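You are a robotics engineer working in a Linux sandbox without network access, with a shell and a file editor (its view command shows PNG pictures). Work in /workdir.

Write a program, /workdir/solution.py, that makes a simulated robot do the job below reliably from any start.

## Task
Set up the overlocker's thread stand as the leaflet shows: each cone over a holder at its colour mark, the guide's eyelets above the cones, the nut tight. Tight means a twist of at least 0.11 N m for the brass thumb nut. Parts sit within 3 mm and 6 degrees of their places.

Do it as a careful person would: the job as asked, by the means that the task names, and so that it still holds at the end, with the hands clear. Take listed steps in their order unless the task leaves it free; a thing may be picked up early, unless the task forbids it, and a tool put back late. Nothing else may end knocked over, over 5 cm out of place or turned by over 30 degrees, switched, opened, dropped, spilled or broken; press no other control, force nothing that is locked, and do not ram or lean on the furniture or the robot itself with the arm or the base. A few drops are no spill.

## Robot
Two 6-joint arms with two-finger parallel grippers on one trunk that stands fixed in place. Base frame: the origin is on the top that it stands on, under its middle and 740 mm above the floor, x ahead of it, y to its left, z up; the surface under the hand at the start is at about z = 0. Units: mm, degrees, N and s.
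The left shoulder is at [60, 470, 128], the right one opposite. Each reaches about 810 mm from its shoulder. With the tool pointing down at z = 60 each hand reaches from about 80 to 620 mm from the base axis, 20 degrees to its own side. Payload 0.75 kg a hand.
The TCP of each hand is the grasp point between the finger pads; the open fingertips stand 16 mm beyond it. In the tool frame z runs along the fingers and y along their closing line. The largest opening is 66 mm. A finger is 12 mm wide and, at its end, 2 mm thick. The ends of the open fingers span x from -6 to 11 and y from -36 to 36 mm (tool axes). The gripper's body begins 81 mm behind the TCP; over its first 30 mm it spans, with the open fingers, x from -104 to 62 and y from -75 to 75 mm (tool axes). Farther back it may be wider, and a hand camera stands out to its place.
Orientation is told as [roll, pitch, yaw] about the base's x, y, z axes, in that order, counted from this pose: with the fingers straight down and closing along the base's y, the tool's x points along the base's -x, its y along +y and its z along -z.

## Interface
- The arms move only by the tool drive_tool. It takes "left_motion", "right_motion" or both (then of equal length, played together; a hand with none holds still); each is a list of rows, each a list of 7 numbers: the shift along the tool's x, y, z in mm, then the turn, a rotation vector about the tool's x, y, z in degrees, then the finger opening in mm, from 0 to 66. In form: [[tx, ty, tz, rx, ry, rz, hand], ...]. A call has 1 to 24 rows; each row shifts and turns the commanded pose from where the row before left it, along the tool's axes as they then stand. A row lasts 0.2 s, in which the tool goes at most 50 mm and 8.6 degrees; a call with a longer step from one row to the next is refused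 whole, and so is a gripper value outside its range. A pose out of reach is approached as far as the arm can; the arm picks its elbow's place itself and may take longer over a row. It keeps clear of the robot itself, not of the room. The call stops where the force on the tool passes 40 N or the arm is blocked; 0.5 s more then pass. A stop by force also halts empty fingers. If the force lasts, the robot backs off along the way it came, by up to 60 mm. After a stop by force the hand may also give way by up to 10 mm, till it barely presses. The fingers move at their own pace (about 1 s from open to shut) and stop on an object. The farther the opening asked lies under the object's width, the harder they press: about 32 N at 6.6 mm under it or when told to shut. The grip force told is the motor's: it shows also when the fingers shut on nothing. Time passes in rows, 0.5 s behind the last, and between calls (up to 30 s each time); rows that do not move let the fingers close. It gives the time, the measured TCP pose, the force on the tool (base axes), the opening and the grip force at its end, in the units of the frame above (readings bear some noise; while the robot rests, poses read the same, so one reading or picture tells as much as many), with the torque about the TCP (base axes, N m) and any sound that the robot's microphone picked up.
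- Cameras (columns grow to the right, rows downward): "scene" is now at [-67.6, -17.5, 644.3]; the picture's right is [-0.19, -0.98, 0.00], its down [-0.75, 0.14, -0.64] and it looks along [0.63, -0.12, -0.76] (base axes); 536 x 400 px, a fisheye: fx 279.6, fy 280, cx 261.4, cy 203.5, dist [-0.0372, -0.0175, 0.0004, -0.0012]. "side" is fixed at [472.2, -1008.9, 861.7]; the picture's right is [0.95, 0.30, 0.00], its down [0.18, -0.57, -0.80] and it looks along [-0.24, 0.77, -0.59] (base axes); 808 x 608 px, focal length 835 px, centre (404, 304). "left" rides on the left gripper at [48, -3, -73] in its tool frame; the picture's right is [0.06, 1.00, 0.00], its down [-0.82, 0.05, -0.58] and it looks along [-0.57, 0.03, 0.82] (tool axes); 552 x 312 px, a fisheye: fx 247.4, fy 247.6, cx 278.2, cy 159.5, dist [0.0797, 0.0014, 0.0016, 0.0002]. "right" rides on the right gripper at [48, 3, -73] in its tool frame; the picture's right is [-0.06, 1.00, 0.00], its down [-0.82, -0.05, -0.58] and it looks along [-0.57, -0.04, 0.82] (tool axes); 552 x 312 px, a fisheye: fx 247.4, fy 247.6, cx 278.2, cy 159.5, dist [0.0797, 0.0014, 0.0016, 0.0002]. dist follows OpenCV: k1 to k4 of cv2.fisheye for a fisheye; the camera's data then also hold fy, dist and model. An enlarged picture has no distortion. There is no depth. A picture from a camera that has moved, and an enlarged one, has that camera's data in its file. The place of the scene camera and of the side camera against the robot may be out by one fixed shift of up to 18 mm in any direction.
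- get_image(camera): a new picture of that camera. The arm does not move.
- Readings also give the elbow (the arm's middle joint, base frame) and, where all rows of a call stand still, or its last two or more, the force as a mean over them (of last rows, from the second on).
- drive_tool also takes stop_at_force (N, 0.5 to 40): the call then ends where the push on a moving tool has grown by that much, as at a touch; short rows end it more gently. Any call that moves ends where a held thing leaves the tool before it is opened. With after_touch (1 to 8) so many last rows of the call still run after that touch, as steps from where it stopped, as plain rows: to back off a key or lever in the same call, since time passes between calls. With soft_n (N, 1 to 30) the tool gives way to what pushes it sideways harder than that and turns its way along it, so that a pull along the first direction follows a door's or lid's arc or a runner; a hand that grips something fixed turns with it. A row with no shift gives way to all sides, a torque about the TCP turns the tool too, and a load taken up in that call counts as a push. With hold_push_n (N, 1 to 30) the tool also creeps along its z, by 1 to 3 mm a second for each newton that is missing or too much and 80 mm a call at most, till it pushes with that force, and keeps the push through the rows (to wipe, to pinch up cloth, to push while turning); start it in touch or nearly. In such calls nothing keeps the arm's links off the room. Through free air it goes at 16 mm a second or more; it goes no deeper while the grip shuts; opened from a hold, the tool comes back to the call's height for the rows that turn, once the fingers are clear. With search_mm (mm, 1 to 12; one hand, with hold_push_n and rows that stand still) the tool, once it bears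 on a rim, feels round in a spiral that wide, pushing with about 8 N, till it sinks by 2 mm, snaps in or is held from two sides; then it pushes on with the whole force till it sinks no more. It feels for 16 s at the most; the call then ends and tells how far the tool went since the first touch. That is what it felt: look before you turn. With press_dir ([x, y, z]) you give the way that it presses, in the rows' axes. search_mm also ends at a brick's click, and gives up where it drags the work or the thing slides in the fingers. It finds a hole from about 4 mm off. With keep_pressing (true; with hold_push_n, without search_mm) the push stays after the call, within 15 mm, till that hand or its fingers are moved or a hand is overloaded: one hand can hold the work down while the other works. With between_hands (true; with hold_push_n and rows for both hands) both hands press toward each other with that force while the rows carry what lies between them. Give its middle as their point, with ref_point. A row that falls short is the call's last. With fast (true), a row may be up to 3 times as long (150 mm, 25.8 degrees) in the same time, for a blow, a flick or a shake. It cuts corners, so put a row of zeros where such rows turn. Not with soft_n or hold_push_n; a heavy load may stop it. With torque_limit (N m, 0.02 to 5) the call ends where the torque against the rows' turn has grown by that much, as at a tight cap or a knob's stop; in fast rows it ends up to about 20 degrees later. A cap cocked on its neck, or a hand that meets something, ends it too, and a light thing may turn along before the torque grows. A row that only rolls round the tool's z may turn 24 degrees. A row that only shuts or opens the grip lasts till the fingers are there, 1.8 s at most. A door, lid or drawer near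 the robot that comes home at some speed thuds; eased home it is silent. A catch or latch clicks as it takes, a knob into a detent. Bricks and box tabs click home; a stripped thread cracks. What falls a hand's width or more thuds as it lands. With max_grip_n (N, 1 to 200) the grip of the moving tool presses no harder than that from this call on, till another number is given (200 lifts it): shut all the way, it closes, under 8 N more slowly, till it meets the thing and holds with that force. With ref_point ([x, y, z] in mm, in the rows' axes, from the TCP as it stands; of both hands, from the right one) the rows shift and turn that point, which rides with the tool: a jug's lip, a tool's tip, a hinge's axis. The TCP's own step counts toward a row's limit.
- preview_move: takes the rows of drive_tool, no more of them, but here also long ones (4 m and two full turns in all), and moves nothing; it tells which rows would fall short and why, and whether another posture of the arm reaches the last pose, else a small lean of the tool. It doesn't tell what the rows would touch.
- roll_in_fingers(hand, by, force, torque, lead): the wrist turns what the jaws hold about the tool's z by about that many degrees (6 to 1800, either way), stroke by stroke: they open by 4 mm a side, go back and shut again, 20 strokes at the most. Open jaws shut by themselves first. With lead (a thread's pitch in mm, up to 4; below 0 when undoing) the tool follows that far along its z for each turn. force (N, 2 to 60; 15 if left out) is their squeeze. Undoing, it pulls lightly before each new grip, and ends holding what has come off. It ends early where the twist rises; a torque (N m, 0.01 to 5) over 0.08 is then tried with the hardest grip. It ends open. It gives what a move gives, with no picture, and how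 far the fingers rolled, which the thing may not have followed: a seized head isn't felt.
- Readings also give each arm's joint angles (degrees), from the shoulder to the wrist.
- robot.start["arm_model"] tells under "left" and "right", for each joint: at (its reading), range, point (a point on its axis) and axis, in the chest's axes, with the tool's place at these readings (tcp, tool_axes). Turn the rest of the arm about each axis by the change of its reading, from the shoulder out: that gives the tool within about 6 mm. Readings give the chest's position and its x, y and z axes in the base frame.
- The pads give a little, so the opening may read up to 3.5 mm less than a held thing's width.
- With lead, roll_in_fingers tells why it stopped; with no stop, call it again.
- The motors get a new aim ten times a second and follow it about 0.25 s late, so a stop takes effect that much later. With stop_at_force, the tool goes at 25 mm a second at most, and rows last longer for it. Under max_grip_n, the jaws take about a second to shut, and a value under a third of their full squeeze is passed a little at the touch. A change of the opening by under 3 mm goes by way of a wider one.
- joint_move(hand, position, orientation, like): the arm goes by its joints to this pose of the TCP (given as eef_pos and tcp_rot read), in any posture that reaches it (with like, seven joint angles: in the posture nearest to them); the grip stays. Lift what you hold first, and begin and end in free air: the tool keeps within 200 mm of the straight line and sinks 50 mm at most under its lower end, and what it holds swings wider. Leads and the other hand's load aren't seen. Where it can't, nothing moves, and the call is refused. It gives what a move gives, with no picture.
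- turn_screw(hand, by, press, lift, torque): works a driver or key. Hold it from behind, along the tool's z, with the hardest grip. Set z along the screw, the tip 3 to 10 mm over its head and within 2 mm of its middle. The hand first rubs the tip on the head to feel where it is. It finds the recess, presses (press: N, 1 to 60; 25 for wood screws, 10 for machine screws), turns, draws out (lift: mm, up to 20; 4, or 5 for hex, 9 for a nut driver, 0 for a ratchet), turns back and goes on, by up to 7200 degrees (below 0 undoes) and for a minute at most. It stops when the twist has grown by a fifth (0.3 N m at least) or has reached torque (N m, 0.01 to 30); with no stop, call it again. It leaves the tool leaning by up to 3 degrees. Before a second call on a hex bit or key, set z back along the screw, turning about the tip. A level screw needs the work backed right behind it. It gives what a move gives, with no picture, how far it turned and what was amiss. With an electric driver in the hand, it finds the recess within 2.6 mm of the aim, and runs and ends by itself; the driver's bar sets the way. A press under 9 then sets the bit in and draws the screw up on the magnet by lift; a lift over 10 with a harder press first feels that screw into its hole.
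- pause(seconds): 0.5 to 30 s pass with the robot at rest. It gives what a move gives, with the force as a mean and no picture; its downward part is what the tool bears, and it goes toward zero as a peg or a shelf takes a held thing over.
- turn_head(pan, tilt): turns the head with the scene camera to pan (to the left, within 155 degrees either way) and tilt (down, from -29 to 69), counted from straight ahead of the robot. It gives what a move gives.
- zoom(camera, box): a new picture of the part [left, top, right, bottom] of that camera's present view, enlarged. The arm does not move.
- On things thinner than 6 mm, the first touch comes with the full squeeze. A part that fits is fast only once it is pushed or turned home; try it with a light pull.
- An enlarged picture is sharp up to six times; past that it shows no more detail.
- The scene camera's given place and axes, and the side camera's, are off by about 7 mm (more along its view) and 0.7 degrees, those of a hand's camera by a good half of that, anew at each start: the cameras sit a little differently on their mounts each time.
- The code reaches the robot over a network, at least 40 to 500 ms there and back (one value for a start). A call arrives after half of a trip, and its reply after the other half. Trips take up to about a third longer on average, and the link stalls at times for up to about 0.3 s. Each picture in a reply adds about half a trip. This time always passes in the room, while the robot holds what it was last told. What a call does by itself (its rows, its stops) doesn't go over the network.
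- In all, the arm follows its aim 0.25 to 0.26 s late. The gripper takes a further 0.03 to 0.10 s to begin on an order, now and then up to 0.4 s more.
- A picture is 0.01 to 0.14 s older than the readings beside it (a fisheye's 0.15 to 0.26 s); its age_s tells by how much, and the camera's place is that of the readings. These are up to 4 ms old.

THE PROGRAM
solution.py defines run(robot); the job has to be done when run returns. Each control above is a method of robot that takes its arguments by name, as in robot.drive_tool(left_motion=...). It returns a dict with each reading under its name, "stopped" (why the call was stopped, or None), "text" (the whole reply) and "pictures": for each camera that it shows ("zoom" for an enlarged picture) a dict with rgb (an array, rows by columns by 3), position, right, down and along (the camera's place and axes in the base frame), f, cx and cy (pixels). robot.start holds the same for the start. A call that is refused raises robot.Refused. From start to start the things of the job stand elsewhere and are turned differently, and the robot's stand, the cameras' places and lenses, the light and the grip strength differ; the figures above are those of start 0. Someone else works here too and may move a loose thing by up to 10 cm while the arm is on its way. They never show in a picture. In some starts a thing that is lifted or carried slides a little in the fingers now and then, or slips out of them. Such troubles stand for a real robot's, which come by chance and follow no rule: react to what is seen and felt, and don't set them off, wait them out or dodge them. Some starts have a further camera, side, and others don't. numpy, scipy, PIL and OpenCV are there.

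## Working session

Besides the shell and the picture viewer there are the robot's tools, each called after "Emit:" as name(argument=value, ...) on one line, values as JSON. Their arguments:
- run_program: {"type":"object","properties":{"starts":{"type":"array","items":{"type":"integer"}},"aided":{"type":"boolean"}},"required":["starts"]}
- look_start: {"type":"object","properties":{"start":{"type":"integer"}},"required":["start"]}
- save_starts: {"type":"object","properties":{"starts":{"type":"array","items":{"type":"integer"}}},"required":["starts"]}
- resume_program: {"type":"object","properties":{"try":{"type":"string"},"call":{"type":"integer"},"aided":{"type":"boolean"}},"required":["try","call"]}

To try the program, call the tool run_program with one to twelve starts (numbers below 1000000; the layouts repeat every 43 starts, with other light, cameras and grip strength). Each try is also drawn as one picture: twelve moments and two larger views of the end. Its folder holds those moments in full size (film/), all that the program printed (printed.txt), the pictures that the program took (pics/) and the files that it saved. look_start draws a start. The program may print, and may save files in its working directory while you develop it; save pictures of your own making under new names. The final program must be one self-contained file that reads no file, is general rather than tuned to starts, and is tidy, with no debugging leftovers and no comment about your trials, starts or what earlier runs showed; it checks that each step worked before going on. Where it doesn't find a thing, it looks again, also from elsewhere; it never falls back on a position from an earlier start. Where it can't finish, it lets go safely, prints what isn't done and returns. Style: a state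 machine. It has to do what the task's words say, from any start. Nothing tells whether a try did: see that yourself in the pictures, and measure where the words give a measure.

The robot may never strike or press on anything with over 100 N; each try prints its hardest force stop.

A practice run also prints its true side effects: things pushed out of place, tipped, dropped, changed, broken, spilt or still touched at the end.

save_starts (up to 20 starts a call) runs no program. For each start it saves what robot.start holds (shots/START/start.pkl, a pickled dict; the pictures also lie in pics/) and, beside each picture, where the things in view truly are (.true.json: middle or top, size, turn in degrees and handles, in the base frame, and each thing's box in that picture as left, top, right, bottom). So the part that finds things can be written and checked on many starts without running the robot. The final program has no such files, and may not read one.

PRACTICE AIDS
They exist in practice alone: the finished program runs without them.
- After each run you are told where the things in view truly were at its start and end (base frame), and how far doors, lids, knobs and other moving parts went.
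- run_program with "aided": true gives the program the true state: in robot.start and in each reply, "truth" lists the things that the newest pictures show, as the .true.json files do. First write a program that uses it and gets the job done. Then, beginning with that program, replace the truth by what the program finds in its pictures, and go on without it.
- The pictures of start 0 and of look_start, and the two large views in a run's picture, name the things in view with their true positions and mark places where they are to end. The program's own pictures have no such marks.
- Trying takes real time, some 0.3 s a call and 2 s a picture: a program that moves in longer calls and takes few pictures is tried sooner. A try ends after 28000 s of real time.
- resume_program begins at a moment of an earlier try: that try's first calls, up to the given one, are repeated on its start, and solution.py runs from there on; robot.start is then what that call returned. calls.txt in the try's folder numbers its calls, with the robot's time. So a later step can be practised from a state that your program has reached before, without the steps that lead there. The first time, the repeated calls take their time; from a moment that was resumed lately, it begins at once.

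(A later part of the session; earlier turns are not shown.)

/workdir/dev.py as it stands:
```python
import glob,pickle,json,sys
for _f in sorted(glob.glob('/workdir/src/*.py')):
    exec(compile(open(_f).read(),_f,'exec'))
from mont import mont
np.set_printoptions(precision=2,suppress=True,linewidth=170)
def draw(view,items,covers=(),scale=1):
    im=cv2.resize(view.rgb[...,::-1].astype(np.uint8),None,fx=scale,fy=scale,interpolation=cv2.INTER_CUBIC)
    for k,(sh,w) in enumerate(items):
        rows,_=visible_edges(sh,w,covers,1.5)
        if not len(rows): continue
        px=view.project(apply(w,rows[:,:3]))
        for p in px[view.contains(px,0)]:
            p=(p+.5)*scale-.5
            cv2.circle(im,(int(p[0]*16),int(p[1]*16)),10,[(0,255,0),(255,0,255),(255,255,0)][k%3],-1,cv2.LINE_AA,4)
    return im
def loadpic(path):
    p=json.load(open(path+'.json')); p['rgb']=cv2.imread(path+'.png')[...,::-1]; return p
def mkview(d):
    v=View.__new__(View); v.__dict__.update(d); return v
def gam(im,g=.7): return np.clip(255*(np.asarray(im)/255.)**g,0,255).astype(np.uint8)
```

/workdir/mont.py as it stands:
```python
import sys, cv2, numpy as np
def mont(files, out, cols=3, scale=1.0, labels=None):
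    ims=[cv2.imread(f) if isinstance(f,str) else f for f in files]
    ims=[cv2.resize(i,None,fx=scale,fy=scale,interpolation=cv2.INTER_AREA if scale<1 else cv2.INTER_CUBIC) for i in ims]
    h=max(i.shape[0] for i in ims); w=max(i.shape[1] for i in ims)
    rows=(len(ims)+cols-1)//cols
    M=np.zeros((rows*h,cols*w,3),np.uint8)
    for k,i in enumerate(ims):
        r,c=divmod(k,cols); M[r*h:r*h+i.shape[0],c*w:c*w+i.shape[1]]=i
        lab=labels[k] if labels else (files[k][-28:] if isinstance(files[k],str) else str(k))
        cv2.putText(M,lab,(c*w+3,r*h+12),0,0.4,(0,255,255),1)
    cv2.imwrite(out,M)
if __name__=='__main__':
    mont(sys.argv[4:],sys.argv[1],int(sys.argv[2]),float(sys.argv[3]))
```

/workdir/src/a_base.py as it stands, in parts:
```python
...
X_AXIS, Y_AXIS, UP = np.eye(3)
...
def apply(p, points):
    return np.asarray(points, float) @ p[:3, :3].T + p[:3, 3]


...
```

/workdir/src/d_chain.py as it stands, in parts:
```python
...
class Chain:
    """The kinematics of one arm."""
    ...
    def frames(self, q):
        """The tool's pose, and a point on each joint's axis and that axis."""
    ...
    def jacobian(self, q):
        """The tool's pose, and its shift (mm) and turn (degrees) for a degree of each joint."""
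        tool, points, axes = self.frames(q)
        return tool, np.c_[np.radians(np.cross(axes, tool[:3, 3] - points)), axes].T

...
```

Emit:
run_program(starts=[1,7,19], aided=true)

```text
start 1: the program ran to its end; ended at 221 s after 122 calls; force stops 0; side effects: none; picture: runs/015_start1/film.png
truly, at the start (base frame, mm): white cone holder middle [99.0, 261.0, 20.0], turned 93.0 degrees; white cone holder middle [198.0, 223.0, 20.0], turned -167.0 degrees; white cone holder middle [320.0, 272.0, 20.0], turned -85.0 degrees; white cone holder middle [240.0, 372.0, 20.0], turned -118.0 degrees; yellow thread cone middle [454.0, -283.0, 55.0], turned 62.0 degrees; teal thread cone middle [167.0, -191.0, 55.0], turned 147.0 degrees; black thread cone middle [369.0, -370.0, 55.0], turned -81.0 degrees; red thread cone middle [264.0, -243.0, 55.0], turned -79.0 degrees; silver lower mast middle [440.0, 335.0, 59.0], turned -90.0 degrees; black upper mast middle [440.0, 265.0, 53.0], turned -90.0 degrees; grey thread guide middle [452.0, -13.0, 7.0], turned -95.0 degrees; brass thumb nut middle [432.0, 188.0, 6.0], turned 20.0 degrees
truly, at the end (base frame, mm): white cone holder middle [99.0, 261.0, 20.0], turned 93.0 degrees; white cone holder middle [198.0, 223.0, 20.0], turned -167.0 degrees; white cone holder middle [320.0, 272.0, 20.0], turned -85.0 degrees; white cone holder middle [240.0, 372.0, 20.0], turned -118.0 degrees; yellow thread cone middle [454.0, -283.0, 55.0], turned 62.0 degrees; teal thread cone middle [167.0, -191.0, 55.0], turned 147.0 degrees; black thread cone middle [369.0, -370.0, 55.0], turned -81.0 degrees; red thread cone middle [264.0, -243.0, 55.0], turned -79.0 degrees; silver lower mast middle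 [440.0, 335.0, 59.0], turned -90.0 degrees; black upper mast middle [440.0, 265.0, 53.0], turned -90.0 degrees; grey thread guide middle [452.0, -13.0, 7.0], turned -95.0 degrees; brass thumb nut middle [432.0, 188.0, 6.0], turned 20.0 degrees; leaflet middle [651.0, 73.0, 133.0], turned -86.0 degrees

start 7: the program ran to its end; ended at 183 s after 122 calls; force stops 0; side effects: none; picture: runs/015_start7/film.png
truly, at the start (base frame, mm): white cone holder middle [201.0, 244.0, 20.0], turned 17.0 degrees; white cone holder middle [215.0, 339.0, 20.0], turned -66.0 degrees; white cone holder middle [337.0, 301.0, 20.0], turned -120.0 degrees; white cone holder middle [319.0, 449.0, 20.0], turned -98.0 degrees; yellow thread cone middle [265.0, -274.0, 55.0], turned 28.0 degrees; teal thread cone middle [189.0, -166.0, 55.0], turned 112.0 degrees; black thread cone middle [102.0, -241.0, 55.0], turned 78.0 degrees; red thread cone middle [448.0, -202.0, 55.0], turned 81.0 degrees; silver lower mast middle [440.0, 385.0, 59.0], turned -90.0 degrees; black upper mast middle [440.0, 315.0, 53.0], turned -90.0 degrees; grey thread guide middle [472.0, 41.0, 7.0], turned -84.0 degrees; brass thumb nut middle [501.0, 233.0, 6.0], turned 41.0 degrees
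truly, at the end (base frame, mm): white cone holder middle [201.0, 244.0, 20.0], turned 17.0 degrees; white cone holder middle [215.0, 339.0, 20.0], turned -66.0 degrees; white cone holder middle [337.0, 301.0, 20.0], turned -120.0 degrees; white cone holder middle [319.0, 449.0, 20.0], turned -98.0 degrees; yellow thread cone middle [265.0, -274.0, 55.0], turned 28.0 degrees; teal thread cone middle [189.0, -166.0, 55.0], turned 112.0 degrees; black thread cone middle [102.0, -241.0, 55.0], turned 78.0 degrees; red thread cone middle [448.0, -202.0, 55.0], turned 81.0 degrees; silver lower mast middle [440.0, 385.0, 59.0], turned -90.0 degrees; black upper mast middle [440.0, 315.0, 53.0], turned -90.0 degrees; grey thread guide middle [472.0, 41.0, 7.0], turned -84.0 degrees; brass thumb nut middle [501.0, 233.0, 6.0], turned 41.0 degrees; leaflet middle [673.0, 104.0, 133.0], turned -91.0 degrees

start 19: the program ran to its end; ended at 215 s after 122 calls; force stops 0; side effects: none; picture: runs/015_start19/film.png
truly, at the start (base frame, mm): white cone holder middle [218.0, 300.0, 20.0], turned -69.0 degrees; white cone holder middle [229.0, 455.0, 20.0], turned -157.0 degrees; white cone holder middle [354.0, 365.0, 20.0], turned 91.0 degrees; white cone holder middle [355.0, 456.0, 20.0], turned -144.0 degrees; yellow thread cone middle [305.0, -352.0, 55.0], turned -141.0 degrees; teal thread cone middle [155.0, -111.0, 55.0], turned 179.0 degrees; black thread cone middle [163.0, -330.0, 55.0], turned -123.0 degrees; red thread cone middle [304.0, -237.0, 55.0], turned -123.0 degrees; silver lower mast middle [440.0, 385.0, 59.0], turned -90.0 degrees; black upper mast middle [440.0, 315.0, 53.0], turned -90.0 degrees; grey thread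 guide middle [426.0, -16.0, 7.0], turned -94.0 degrees; brass thumb nut middle [292.0, 320.0, 6.0], turned -152.0 degrees
truly, at the end (base frame, mm): white cone holder middle [218.0, 300.0, 20.0], turned -69.0 degrees; white cone holder middle [229.0, 455.0, 20.0], turned -157.0 degrees; white cone holder middle [354.0, 365.0, 20.0], turned 91.0 degrees; white cone holder middle [355.0, 456.0, 20.0], turned -144.0 degrees; yellow thread cone middle [305.0, -352.0, 55.0], turned -141.0 degrees; teal thread cone middle [155.0, -111.0, 55.0], turned 179.0 degrees; black thread cone middle [163.0, -330.0, 55.0], turned -123.0 degrees; red thread cone middle [304.0, -237.0, 55.0], turned -123.0 degrees; silver lower mast middle [440.0, 385.0, 59.0], turned -90.0 degrees; black upper mast middle [440.0, 315.0, 53.0], turned -90.0 degrees; grey thread guide middle [426.0, -16.0, 7.0], turned -94.0 degrees; brass thumb nut middle [292.0, 320.0, 6.0], turned -152.0 degrees; leaflet middle [619.0, 98.0, 133.0], turned -82.0 degrees
```

```bash
cd /workdir && cat > t23.py <<'E'
from dev import *
for f in sorted(glob.glob('runs/015_*/log.pkl')):
    d,L=pickle.load(open(f,'rb')); ch=Chain.__new__(Chain); ch.__dict__.update(d); print(f)
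    E=[];T=[];G=[]
    for l in L:
        tool,J=ch.jacobian(l['q']); J=J.copy(); J[:3]*=180/np.pi/1000; T.append(J.T@l['W']); E.append(l['q']-l['aim'])
        _,P,A=ch.frames(l['q']); c=apply(tool,[0,0,-100]); lv=lambda j,p:np.cross(p-P[j],-UP)@A[j]/100
        G.append([lv(1,P[2]),lv(1,P[4]),lv(1,c),lv(2,P[4]),lv(2,c),lv(3,c),lv(4,c)])
    E,T,G=map(np.array,(E,T,G)); S=np.array([l['s'] for l in L]); edge=np.array([l['t']=='edge' for l in L]); k=np.arange(len(L))%4
    gf={0:[],1:[2],2:[4],3:[5],4:[6],5:[]}
    for j in range(6):
        A=np.c_[E[:,j],np.ones(len(E)),G[:,gf[j]]]; x=np.linalg.lstsq(A,T[:,j],rcond=None)[0]; out=f'j{j} tau~{x} rms {np.std(T[:,j]-A@x):.2f}'
        for s in (1,-1):
            m=edge&(S[:,j]==s)&(k>0); A=np.c_[np.ones(m.sum()),G[m][:,gf[j]]]; x=np.linalg.lstsq(A,E[m,j],rcond=None)[0]
            r=(S[:,j]==s)&(k==3); out+=f' | e{s:+d} {x} rms {np.std(E[m,j]-A@x):.2f} creep {np.mean(E[r,j]-E[np.roll(r,-1),j]):.2f}'
        print(out)
print(G[::8].T)
E
python3 t23.py
```

```text
runs/015_start1/log.pkl
j0 tau~[ 0.02 -0.02] rms 0.53 | e+1 [-0.04] rms 0.09 creep 0.05 | e-1 [0.23] rms 0.08 creep -0.06
j1 tau~[-0.82  0.53  0.12] rms 1.04 | e+1 [-0.57  0.13] rms 0.12 creep 0.07 | e-1 [0.07 0.44] rms 0.13 creep -0.12
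j2 tau~[ 7.9   3.55 -2.57] rms 2.75 | e+1 [-0.22  0.09] rms 0.22 creep 0.16 | e-1 [0.52 0.13] rms 0.19 creep -0.13
j3 tau~[0.99 0.08 0.04] rms 0.21 | e+1 [-0.29  0.2 ] rms 0.14 creep 0.03 | e-1 [0.16 0.25] rms 0.13 creep -0.06
j4 tau~[-7.8  -0.87  0.75] rms 2.42 | e+1 [-0.29  0.2 ] rms 0.15 creep 0.00 | e-1 [0.15 0.36] rms 0.15 creep -0.08
j5 tau~[ 0.12 -0.  ] rms 0.05 | e+1 [0.02] rms 0.17 creep 0.01 | e-1 [0.15] rms 0.16 creep -0.01
runs/015_start19/log.pkl
j0 tau~[ 1.25 -0.11] rms 0.43 | e+1 [-0.06] rms 0.10 creep 0.04 | e-1 [0.2] rms 0.10 creep -0.04
j1 tau~[-0.56  0.26  0.14] rms 1.31 | e+1 [-0.34  0.04] rms 0.19 creep 0.02 | e-1 [0.16 0.41] rms 0.15 creep -0.11
j2 tau~[ 5.44  3.84 -2.74] rms 3.34 | e+1 [-0.12  0.14] rms 0.33 creep 0.09 | e-1 [0.64 0.22] rms 0.44 creep -0.07
j3 tau~[1.07 0.06 0.12] rms 0.22 | e+1 [-0.24  0.5 ] rms 0.10 creep 0.02 | e-1 [0.16 0.14] rms 0.16 creep -0.06
j4 tau~[-5.82 -1.4  -0.73] rms 2.47 | e+1 [-0.41 -0.21] rms 0.30 creep -0.03 | e-1 [-0.01  0.39] rms 0.21 creep -0.00
j5 tau~[ 0.15 -0.01] rms 0.06 | e+1 [-0.03] rms 0.20 creep 0.04 | e-1 [0.18] rms 0.14 creep -0.02
runs/015_start7/log.pkl
j0 tau~[0.06 0.02] rms 0.51 | e+1 [-0.08] rms 0.08 creep 0.06 | e-1 [0.12] rms 0.13 creep -0.05
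j1 tau~[-0.33 -0.34  0.31] rms 1.05 | e+1 [-0.61  0.15] rms 0.18 creep 0.05 | e-1 [0.22 0.42] rms 0.15 creep -0.11
j2 tau~[ 8.56 -2.52 -0.6 ] rms 2.52 | e+1 [-2.1   0.74] rms 0.13 creep 0.09 | e-1 [ 1.84 -0.32] rms 0.17 creep -0.10
j3 tau~[0.67 0.04 0.14] rms 0.23 | e+1 [-0.12  0.49] rms 0.14 creep -0.03 | e-1 [0.11 0.38] rms 0.13 creep -0.02
j4 tau~[-7.7  -0.76  1.68] rms 2.14 | e+1 [-0.3   0.55] rms 0.10 creep 0.03 | e-1 [ 0.19 -0.25] rms 0.17 creep -0.06
j5 tau~[0.11 0.01] rms 0.04 | e+1 [-0.16] rms 0.13 creep 0.09 | e-1 [0.12] rms 0.19 creep -0.03
[[-0.92  0.12  1.07  1.82  2.34  2.17  2.23  2.19  1.59  0.23  0.89]
 [ 2.03  3.03  4.02  4.82  5.31  5.17  5.21  5.    4.51  3.22  3.73]
 [ 2.02  3.02  4.02  4.81  5.31  5.59  5.91  5.29  4.51  3.21  4.08]
 [ 2.94  2.91  2.95  3.    2.97  3.    2.99  2.81  2.91  2.99  2.84]
 [ 2.94  2.9   2.95  2.99  2.96  3.41  3.68  3.11  2.91  2.98  3.19]
 [-0.01 -0.01 -0.01 -0.01 -0.01 -0.01 -0.01 -0.16 -0.01 -0.01 -0.43]
 [-0.   -0.01 -0.   -0.01 -0.    0.41  0.7   0.3  -0.   -0.01  0.2 ]]
```

```bash
cd /workdir && ls && wc -l src/*.py x/*.py && cat build.sh && cat src/a_base.py src/b_vision.py
```

```text
P1.pkl
PF.pkl
PF2.pkl
build.sh
bundle.py
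dev.py
mont.py
pics
rough.py
runs
shots
solution.py
src
start0
t1.py
t10.py
t11.py
t12.py
t13.py
t2.py
t20.py
t21.py
t22.py
t23.py
t3.py
t4.py
t5.py
t6.py
t7.py
t8.py
t9.py
truth.py
v
x
xlib.py
  111 src/a_base.py
  322 src/b_vision.py
  188 src/c_parts.py
   63 src/d_chain.py
  190 src/e_arm.py
  139 src/f_head.py
   67 src/g_hand.py
  117 src/h_plan.py
   23 x/common.py
   11 x/fric.py
   53 x/ins1.py
   14 x/map1.py
   31 x/sysid.py
   16 x/sysid2.py
   26 x/under.py
 1371 total
#!/bin/bash
# build.sh [experiment.py]: concatenates the sources (and an experiment that overrides run)
cd /workdir; cat src/*.py $@ > solution.py; python3 -c "import ast;ast.parse(open('solution.py').read())"
"""Sets up an overlocker's thread stand: holders, cones, two masts, the guide and the nut.

The head camera maps the table. The hand cameras then measure, by fitting edge models of the
parts to their pictures, where a part lies, how it sits in the fingers and where its seat is.
Poses are 4x4 matrices; units are mm, degrees and N.
"""
import itertools
import math

import cv2
import numpy as np
from scipy.spatial import ConvexHull
from scipy.spatial.transform import Rotation

# ---------------------------------------------------------------------------------- geometry

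X_AXIS, Y_AXIS, UP = np.eye(3)
TOOL_DOWN = np.diag([-1.0, 1.0, -1.0])


def vec(*values):
    return np.array(values, float)


def norm(v):
    return float(np.linalg.norm(v))


def unit(v):
    return v / np.maximum(np.linalg.norm(v, axis=-1, keepdims=True), 1e-9)


def wrap(angle, period=360.0):
    return (angle + period / 2) % period - period / 2


def rot(rotvec):
    return Rotation.from_rotvec(rotvec, degrees=True).as_matrix()


def rotvec(matrix):
    return Rotation.from_matrix(matrix[:3, :3]).as_rotvec(degrees=True)


def pose(position=(0, 0, 0), rotation=np.eye(3)):
    out = np.eye(4)
    out[:3, :3], out[:3, 3] = rotation, position
    return out


def upright(x, y, z=0.0, yaw=0.0):
    return pose((x, y, z), rot(UP * yaw))


def inv(p):
    return pose(-p[:3, :3].T @ p[:3, 3], p[:3, :3].T)


def apply(p, points):
    return np.asarray(points, float) @ p[:3, :3].T + p[:3, 3]


def twist(x):
    """The pose of a shift x[:3] and a rotation vector x[3:]."""
    return pose(x[:3], rot(x[3:]))


def twists(rows):
    """Many twists at once; columns left out are zero."""
    rows = np.pad(rows, ((0, 0), (0, 6 - rows.shape[1])))
    out = np.tile(np.eye(4), (len(rows), 1, 1))
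    out[:, :3, :3], out[:, :3, 3] = rot(rows[:, 3:]), rows[:, :3]
    return out


def untwist(p):
    return np.r_[p[:3, 3], rotvec(p)]


def shifted(p, by):
    return pose(p[:3, 3] + by, p[:3, :3])


def turned(p, by, about):
    """The pose p turned by a rotation vector about a point, both in the outer frame."""
    r = rot(by)
    return pose(about + r @ (p[:3, 3] - about), r @ p[:3, :3])


def heading(v):
    return math.degrees(math.atan2(v[1], v[0]))


def yaw_of(p):
    return heading(p[:3, 0])


def tilt_of(p):
    return math.degrees(math.acos(np.clip(p[2, 2], -1, 1)))


def level(angle):
    """The horizontal unit vector of a heading."""
    return vec(math.cos(math.radians(angle)), math.sin(math.radians(angle)), 0)


def tool_rotation(yaw, lean=0.0):
    """Fingers down, the camera looking toward the heading yaw, the tips swung that way by lean."""
    return rot(UP * yaw) @ rot(-Y_AXIS * lean) @ TOOL_DOWN


# ------------------------------------------------------------------------------------ vision

BRIGHT, EITHER, DARK = 1, 0, -1     # how the inner side of an edge looks against the outer


class View:
    """A picture with its lens. Its frame has x to the right, y down and z along the view."""

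    def __init__(self, picture):
        self.rgb = np.asarray(picture["rgb"], np.float32)
        self.size = vec(self.rgb.shape[1], self.rgb.shape[0])
        self.f = vec(picture["f"], picture.get("fy", picture["f"]))
        self.dist = picture["dist"] if picture.get("model") == "fisheye" else None
        self.centre = vec(picture["cx"], picture["cy"]) - 0.5
        axes = np.array([picture["right"], picture["down"], picture["along"]], float).T
        self.pose = pose(picture["position"], Rotation.from_matrix(axes).as_matrix())
        self.tones = cv2.GaussianBlur(self.rgb, (0, 0), 0.7) + 24.0

    def _bend(self, angle):
        return angle * (1 + sum(k * angle ** (2 * i + 2) for i, k in enumerate(self.dist)))

    def project(self, points):
        flat, depth = points[..., :2], points[..., 2:]
        if self.dist is None:
            return self.centre + self.f * flat / np.maximum(depth, 1e-3)
        radius = np.maximum(np.linalg.norm(flat, axis=-1, keepdims=True), 1e-9)
        angle = np.minimum(np.arctan2(radius, depth), 1.45)
        return self.centre + self.f * flat / radius * self._bend(angle)

    def rays(self, pixels):
        flat = (np.asarray(pixels, float) - self.centre) / self.f
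        if self.dist is not None:
            radius = np.maximum(np.linalg.norm(flat, axis=-1, keepdims=True), 1e-9)
            table = np.linspace(0, 1.4, 1400)
            flat = flat / radius * np.tan(np.interp(radius, self._bend(table), table))
        return unit(np.concatenate([flat, np.ones_like(flat[..., :1])], -1))

    def contains(self, pixels, border=3.0):
        inside = np.all((pixels > border) & (pixels < self.size - 1 - border), axis=-1)
        if self.dist is not None:
            inside &= np.linalg.norm(pixels - self.centre, axis=-1) < 0.5 * self.size[0] - border
        return inside

    @staticmethod
    def sample(image, pixels):
        grid = pixels.reshape(-1, pixels.shape[-2], 2).astype(np.float32)
        out = cv2.remap(image, grid, None, cv2.INTER_LINEAR, borderMode=cv2.BORDER_REPLICATE)
        return out.reshape(pixels.shape[:-1] + image.shape[2:])


class Shape:
    """The visible edges of a rigid part, and the convex solids with which it hides things."""

    def __init__(self, step=2.0):
        self.step = step
        self.straight = []      # point, tangent, normal a, normal b, rounding, tone, crease, weight
        self.lathes = []
        self.solids = []        # plane normals and offsets
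        self._table = None

    def line(self, a, b, face_a, face_b, rounding=0.0, tone=EITHER, crease=True, weight=1.0):
        a, b = np.array(a, float), np.array(b, float)
        count = max(2, round(norm(b - a) / self.step - 0.26))
        for t in (np.arange(count) + 0.5) / count:
            self.straight.append(np.r_[a + t * (b - a), unit(b - a), face_a, face_b,
                                       rounding, tone, crease, weight])

    def rectangle(self, centre, size, tone, weight=1.0):
        """The outline of a mark or a hole on a face that looks up."""
        for side, along, half, span in ((X_AXIS, Y_AXIS, size[0] / 2, size[1] / 2),
                                        (Y_AXIS, X_AXIS, size[1] / 2, size[0] / 2)):
            for out in (side, -side):
                middle, reach = np.array(centre, float) + out * half, along * (span - 0.5)
                self.line(middle - reach, middle + reach, UP, UP + 1e-3 * out, 0, tone, True, weight)

    def box(self, centre, size, rounding=0.0, tone=EITHER, crease=False, weight=1.0, foot=True):
        centre, half = np.array(centre, float), np.array(size, float) / 2
        axes = np.eye(3)
        self.solid(np.r_[axes, -axes], np.r_[centre + half, half - centre])
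        for i, j, k in ((2, 0, 1), (2, 1, 0), (0, 1, 2)):
            for si, sj in itertools.product((1, -1), repeat=2):
                if weight and (foot or i != 2 or si > 0):
                    a, b = si * axes[i], sj * axes[j]
                    middle = centre + a * (half[i] - rounding) + b * (half[j] - rounding)
                    reach = axes[k] * (half[k] - max(rounding, 0.5))
                    self.line(middle - reach, middle + reach, a, b, rounding, tone, crease, weight)

    def lathe(self, profile, at=(0, 0), tone=EITHER, creases=None, weight=1.0, solid=True):
        """A convex body of revolution: (radius, height) from the foot up.

        creases gives, for a corner of the profile, the tone of the face over it against the one
        under it."""
        profile, at = np.array(profile, float), vec(*at, 0)
        along = np.diff(profile, axis=0)
        normals = np.r_[[[0, -1]], unit(np.c_[along[:, 1], -along[:, 0]]), [[0, 1]]]
        if weight:
            self.lathes.append((profile, normals, at, tone, creases or {}, weight))
        if solid:
            ring = np.array([level(a) for a in range(0, 360, 20)])
            planes = [[-UP, UP]] + [ring * n[0] + UP * n[1] for n in normals[1:-1]]
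            offsets = [[-profile[0, 1], profile[-1, 1]]]
            offsets += [np.full(len(ring), n @ p) for n, p in zip(normals[1:-1], profile)]
            planes = np.concatenate(planes)
            self.solid(planes, np.concatenate(offsets) + planes @ at)

    def circle(self, centre, radius, tone, weight=1.0):
        """The rim of a hole or a spot on a face that looks up."""
        count = max(12, round(2 * math.pi * radius / self.step - 0.26))
        for angle in np.arange(count) * 360 / count:
            out = level(angle)
            self.straight.append(np.r_[centre + radius * out, np.cross(UP, out), UP,
                                       UP + 1e-3 * out, 0, tone, True, weight])

    def hull(self, points):
        planes = np.unique(ConvexHull(points).equations.round(5), axis=0)
        self.solid(planes[:, :3], -planes[:, 3])

    def solid(self, normals, offsets):
        self.solids.append((np.array(normals, float), np.array(offsets, float)))

    def add(self, other, shift=(0, 0, 0), edges=True):
        shift = np.array(shift, float)
        self.solids += [(n, d + n @ shift) for n, d in other.solids]
        if edges:
            self.straight += [np.r_[row[:3] + shift, row[3:]] for row in other.straight]
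            self.lathes += [(p, n, at + shift, *rest) for p, n, at, *rest in other.lathes]
        self._table = None
        return self

    def edges(self, eye):
        """Rows of point, tangent, outward direction, tone and weight (0 where no edge shows)."""
        rows = [self._straight_edges(eye)] if self.straight else []
        for lathe in self.lathes:
            rows += self._lathe_edges(eye, *lathe)
        return np.concatenate(rows)

    def _straight_edges(self, eye):
        if self._table is None:
            self._table = np.array(self.straight)
        point, tangent, a, b, rest = np.split(self._table, [3, 6, 9, 12], axis=1)
        rounding, tone, crease, weight = rest.T
        sight = unit(eye - point)
        sees_a, sees_b = np.sum(sight * a, 1) > 0, np.sum(sight * b, 1) > 0
        outline = sees_a != sees_b
        across = unit(np.cross(tangent, sight))
        across *= np.sign(np.sum(across * (a + b), 1))[:, None]
        out = np.where(outline[:, None], across, unit(b - a))
        point = point + rounding[:, None] * np.where(outline[:, None], across, unit(a + b))
        facing = np.minimum(np.sum(sight * a, 1), np.sum(sight * b, 1)) > 0.15
        tone = np.where(outline | (np.sum(a * b, 1) > 0.9), tone, EITHER)
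        return np.c_[point, tangent, out, tone, weight * (outline | (facing & (crease > 0)))]

    def _lathe_edges(self, eye, profile, normals, at, tone, creases, weight):
        eye, rows = eye - at, []
        for i, (radius, height) in enumerate(profile):
            angles = np.linspace(0, 2 * np.pi, max(12, round(6.3 * radius / self.step)), False)
            ring = np.c_[np.cos(angles), np.sin(angles), 0 * angles]
            point = radius * ring + height * UP
            under, over = (ring * n[0] + UP * n[1] for n in normals[i:i + 2])
            sight = unit(eye - point)
            low, high = np.sum(sight * under, 1), np.sum(sight * over, 1)
            outline = (low > 0) != (high > 0)
            crease = (low > 0.05) & (high > 0.05) & (i in creases)
            rows.append(np.c_[point + at, np.cross(UP, ring),
                              np.where(outline[:, None], under + over, under - over),
                              np.where(outline, tone, creases.get(i, EITHER)),
                              weight * (outline | crease)])
        for low, high, (out, up) in zip(profile, profile[1:], normals[1:]):
            cosine = (out * low[0] - up * (eye[2] - low[1])) / (out * norm(eye[:2]) + 1e-9)
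            count = max(1, round(norm(high - low) / self.step - 0.26))
            line = low + np.outer((np.arange(count) + 0.5) / count, high - low)
            for side in (1, -1):
                ring = level(heading(eye) + side * math.degrees(math.acos(np.clip(cosine, -1, 1))))
                rest = np.r_[out * UP - up * ring, out * ring + up * UP, tone,
                             weight * (abs(cosine) < 0.99)]
                rows.append(np.c_[np.outer(line[:, 0], ring) + np.outer(line[:, 1], UP) + at,
                                  np.tile(rest, (count, 1))])
        return rows

    def hides(self, eye, points, margin):
        """Which points lie behind this shape, grown by margin, for an eye (all in its frame)."""
        hidden = np.zeros(len(points), bool)
        for normals, offsets in self.solids:
            start = normals @ eye - offsets - margin
            rate = (points - eye) @ normals.T
            cross = -start / np.where(np.abs(rate) < 1e-9, 1e-9, rate)
            enter = np.where(rate < 0, cross, 0).max(1)
            leave = np.where(rate >= 0, cross, 1).min(1)
            hidden |= enter < np.minimum(leave, 1)
        return hidden


class Fit:
    """A fitted pose, with the share of the expected edges that the pictures show there."""

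    def __init__(self, where, support, count, spread, information):
        self.pose, self.support, self.count = where, support, count
        self.spread, self.information = spread, information


def visible_edges(shape, where, covers, margin):
    """The edges of a shape at a pose in the camera's frame, less those hidden by the covers."""
    eye = inv(where)[:3, 3]
    rows = shape.edges(eye)
    index = np.flatnonzero(rows[:, 10] > 0)
    rows = rows[index]
    lifted = rows[:, :3] + 0.4 * unit(rows[:, 6:9]) + 1.5 * unit(eye - rows[:, :3])
    shown = ~shape.hides(eye, lifted, -0.1)
    points = apply(where, rows[:, :3])
    for cover, at in covers:
        back = inv(at)
        shown &= ~cover.hides(back[:3, 3], apply(back, points), margin)
    shown &= points[:, 2] > 15
    return rows[shown], index[shown]


def image_edges(view, rows, where):
    """Pixel, outward normal and tangent in a view of each edge sample."""
    pixel = view.project(apply(where, rows[:, :3]))
    tangent = unit(view.project(apply(where, rows[:, :3] + 0.1 * rows[:, 3:6])) - pixel)
    normal = np.c_[-tangent[:, 1], tangent[:, 0]]
    out = view.project(apply(where, rows[:, :3] + 0.1 * unit(rows[:, 6:9]))) - pixel
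    return pixel, normal * np.where(np.sum(normal * out, 1) < 0, -1, 1)[:, None], tangent


def edge_strength(step, tone):
    """How well a colour step from inside to outside agrees with the tone of an edge."""
    agrees = (tone == EITHER) | (step[..., 2] * tone < 0)
    return np.linalg.norm(step, axis=-1) * agrees


def match_edges(view, rows, where, reach):
    """For each sample the pixel of the nearest fitting edge within reach, and its strength."""
    pixel, normal, tangent = image_edges(view, rows, where)
    offsets = np.arange(-reach - 1.5, reach + 1.6, 0.5)
    grid = pixel[:, None] + offsets[:, None] * normal[:, None]
    profile = sum(view.sample(view.tones, grid + k * tangent[:, None]) for k in (-1.2, 0, 1.2)) / 3
    height = edge_strength((profile[:, 4:] - profile[:, :-4]) / 2, rows[:, 9:10])
    strength = height[:, 1:-1] / profile[:, 3:-3].mean(2)
    offsets = offsets[2:-2]
    left, mid, right = height[:, :-2], height[:, 1:-1], height[:, 2:]
    merit = np.sqrt(strength) * ((mid >= left) & (mid > right)) / (1 + (offsets[1:-1] / reach) ** 2)
    best, each = merit.argmax(1), np.arange(len(rows))
    left, mid, right = left[each, best], mid[each, best], right[each, best]
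    fine = 0.25 * (left - right) / np.minimum(left - 2 * mid + right, -1e-9)
    found = pixel + (offsets[best + 1] + np.clip(fine, -0.5, 0.5))[:, None] * normal
    return found, strength[each, best] * (merit[each, best] > 0), view.contains(pixel)


def fit(shape, views, guess, sigma, covers=(), reaches=(8, 4, 2.5, 2), start=None):
    """Refines a shape's pose in the camera's frame on views taken from one place.

    sigma is how far the shape may be off the guess, along and about its own axes."""
    prior = np.diag(1 / np.array(sigma, float) ** 2)
    where = guess if start is None else start
    for reach in reaches:
        rows, _ = visible_edges(shape, where, covers, 1.0 + reach / 4)
        parts, expected = [], 0.0
        for view in views if len(rows) else ():
            found, strength, inside = match_edges(view, rows, where, reach)
            good = inside & (strength > 0.012)
            parts.append(np.c_[rows[good, :6], view.rays(found[good]), strength[good],
                               rows[good, 10], np.full(good.sum(), view.f[0])])
            expected += rows[inside, 10].sum()
        if sum(map(len, parts)) < 8:
            return Fit(where, 0.0, 0, 9.9, prior)
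        point, tangent, ray, rest = np.split(np.concatenate(parts), [3, 6, 9], axis=1)
        strength, worth, focal = rest.T
        trust = np.minimum(strength / 0.06, 1) * worth
        for width in np.geomspace(reach, max(0.5, reach / 5), 5):
            plane = unit(np.cross(ray @ where[:3, :3], tangent))
            sight = point - inv(where)[:3, 3]
            scale = focal / np.linalg.norm(sight, axis=1)
            miss = np.sum(plane * sight, 1) * scale
            slope = np.c_[plane, np.radians(np.cross(point, plane))] * scale[:, None]
            weight = trust / (1 + (miss / width) ** 2) ** 2 / max(1.0, reach / 3) ** 2
            information = slope.T @ (slope * weight[:, None]) + prior
            pull = slope.T @ (weight * miss) + prior @ untwist(inv(guess) @ where)
            where = where @ twist(-np.linalg.solve(information, pull))
    close = np.abs(miss) < np.clip(focal / 500, 0.9, 1.5)
    support = np.sum((np.minimum(strength / 0.03, 1) * worth)[close]) / expected
    spread = math.sqrt(np.mean(miss[close] ** 2)) if close.any() else 9.9
    return Fit(where, float(support), int(close.sum()), spread, information)


def search(shape, views, candidates, covers=(), blur=1.5, keep=3, apart=3.0):
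    """The best few of many nearby poses in the camera's frame, by the edges under their outline."""
    candidates = np.asarray(candidates)
    middle = candidates[len(candidates) // 2]
    rows, _ = visible_edges(shape, middle, covers, 2.0)
    if len(rows) < 8:
        return []
    rows = rows[::1 + len(rows) // 220]
    points = np.einsum("cij,nj->cni", candidates[:, :3, :3], rows[:, :3]) + candidates[:, None, :3, 3]
    score = np.zeros(len(candidates))
    for view in views:
        _, normal, _ = image_edges(view, rows, middle)
        soft = np.log(cv2.GaussianBlur(view.tones, (0, 0), blur))
        pixels, reach = view.project(points), 1.2 * blur * normal
        step = view.sample(soft, pixels + reach) - view.sample(soft, pixels - reach)
        strength = edge_strength(step, rows[:, 9])
        score += (strength / (strength + 0.25) * view.contains(pixels)) @ rows[:, 10]
    best = []
    for i in np.argsort(-score)[:400]:
        if all(np.abs(points[i] - points[j]).max() > apart for j in best):
            best.append(i)
            if len(best) == keep:
                break
    return list(candidates[best])


def grid(*spans):
    """All combinations of offsets, for (half range, step) pairs."""
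    return np.array(list(itertools.product(
        *(np.arange(-round(half / step), round(half / step) + 1) * step for half, step in spans))))


def sliding(span, step, turn=0.0, turn_step=1.0):
    """The twists of a thing that is slid and turned on the table."""
    return grid((span, step), (span, step), (0, 1), (0, 1), (0, 1), (turn, turn_step))
```

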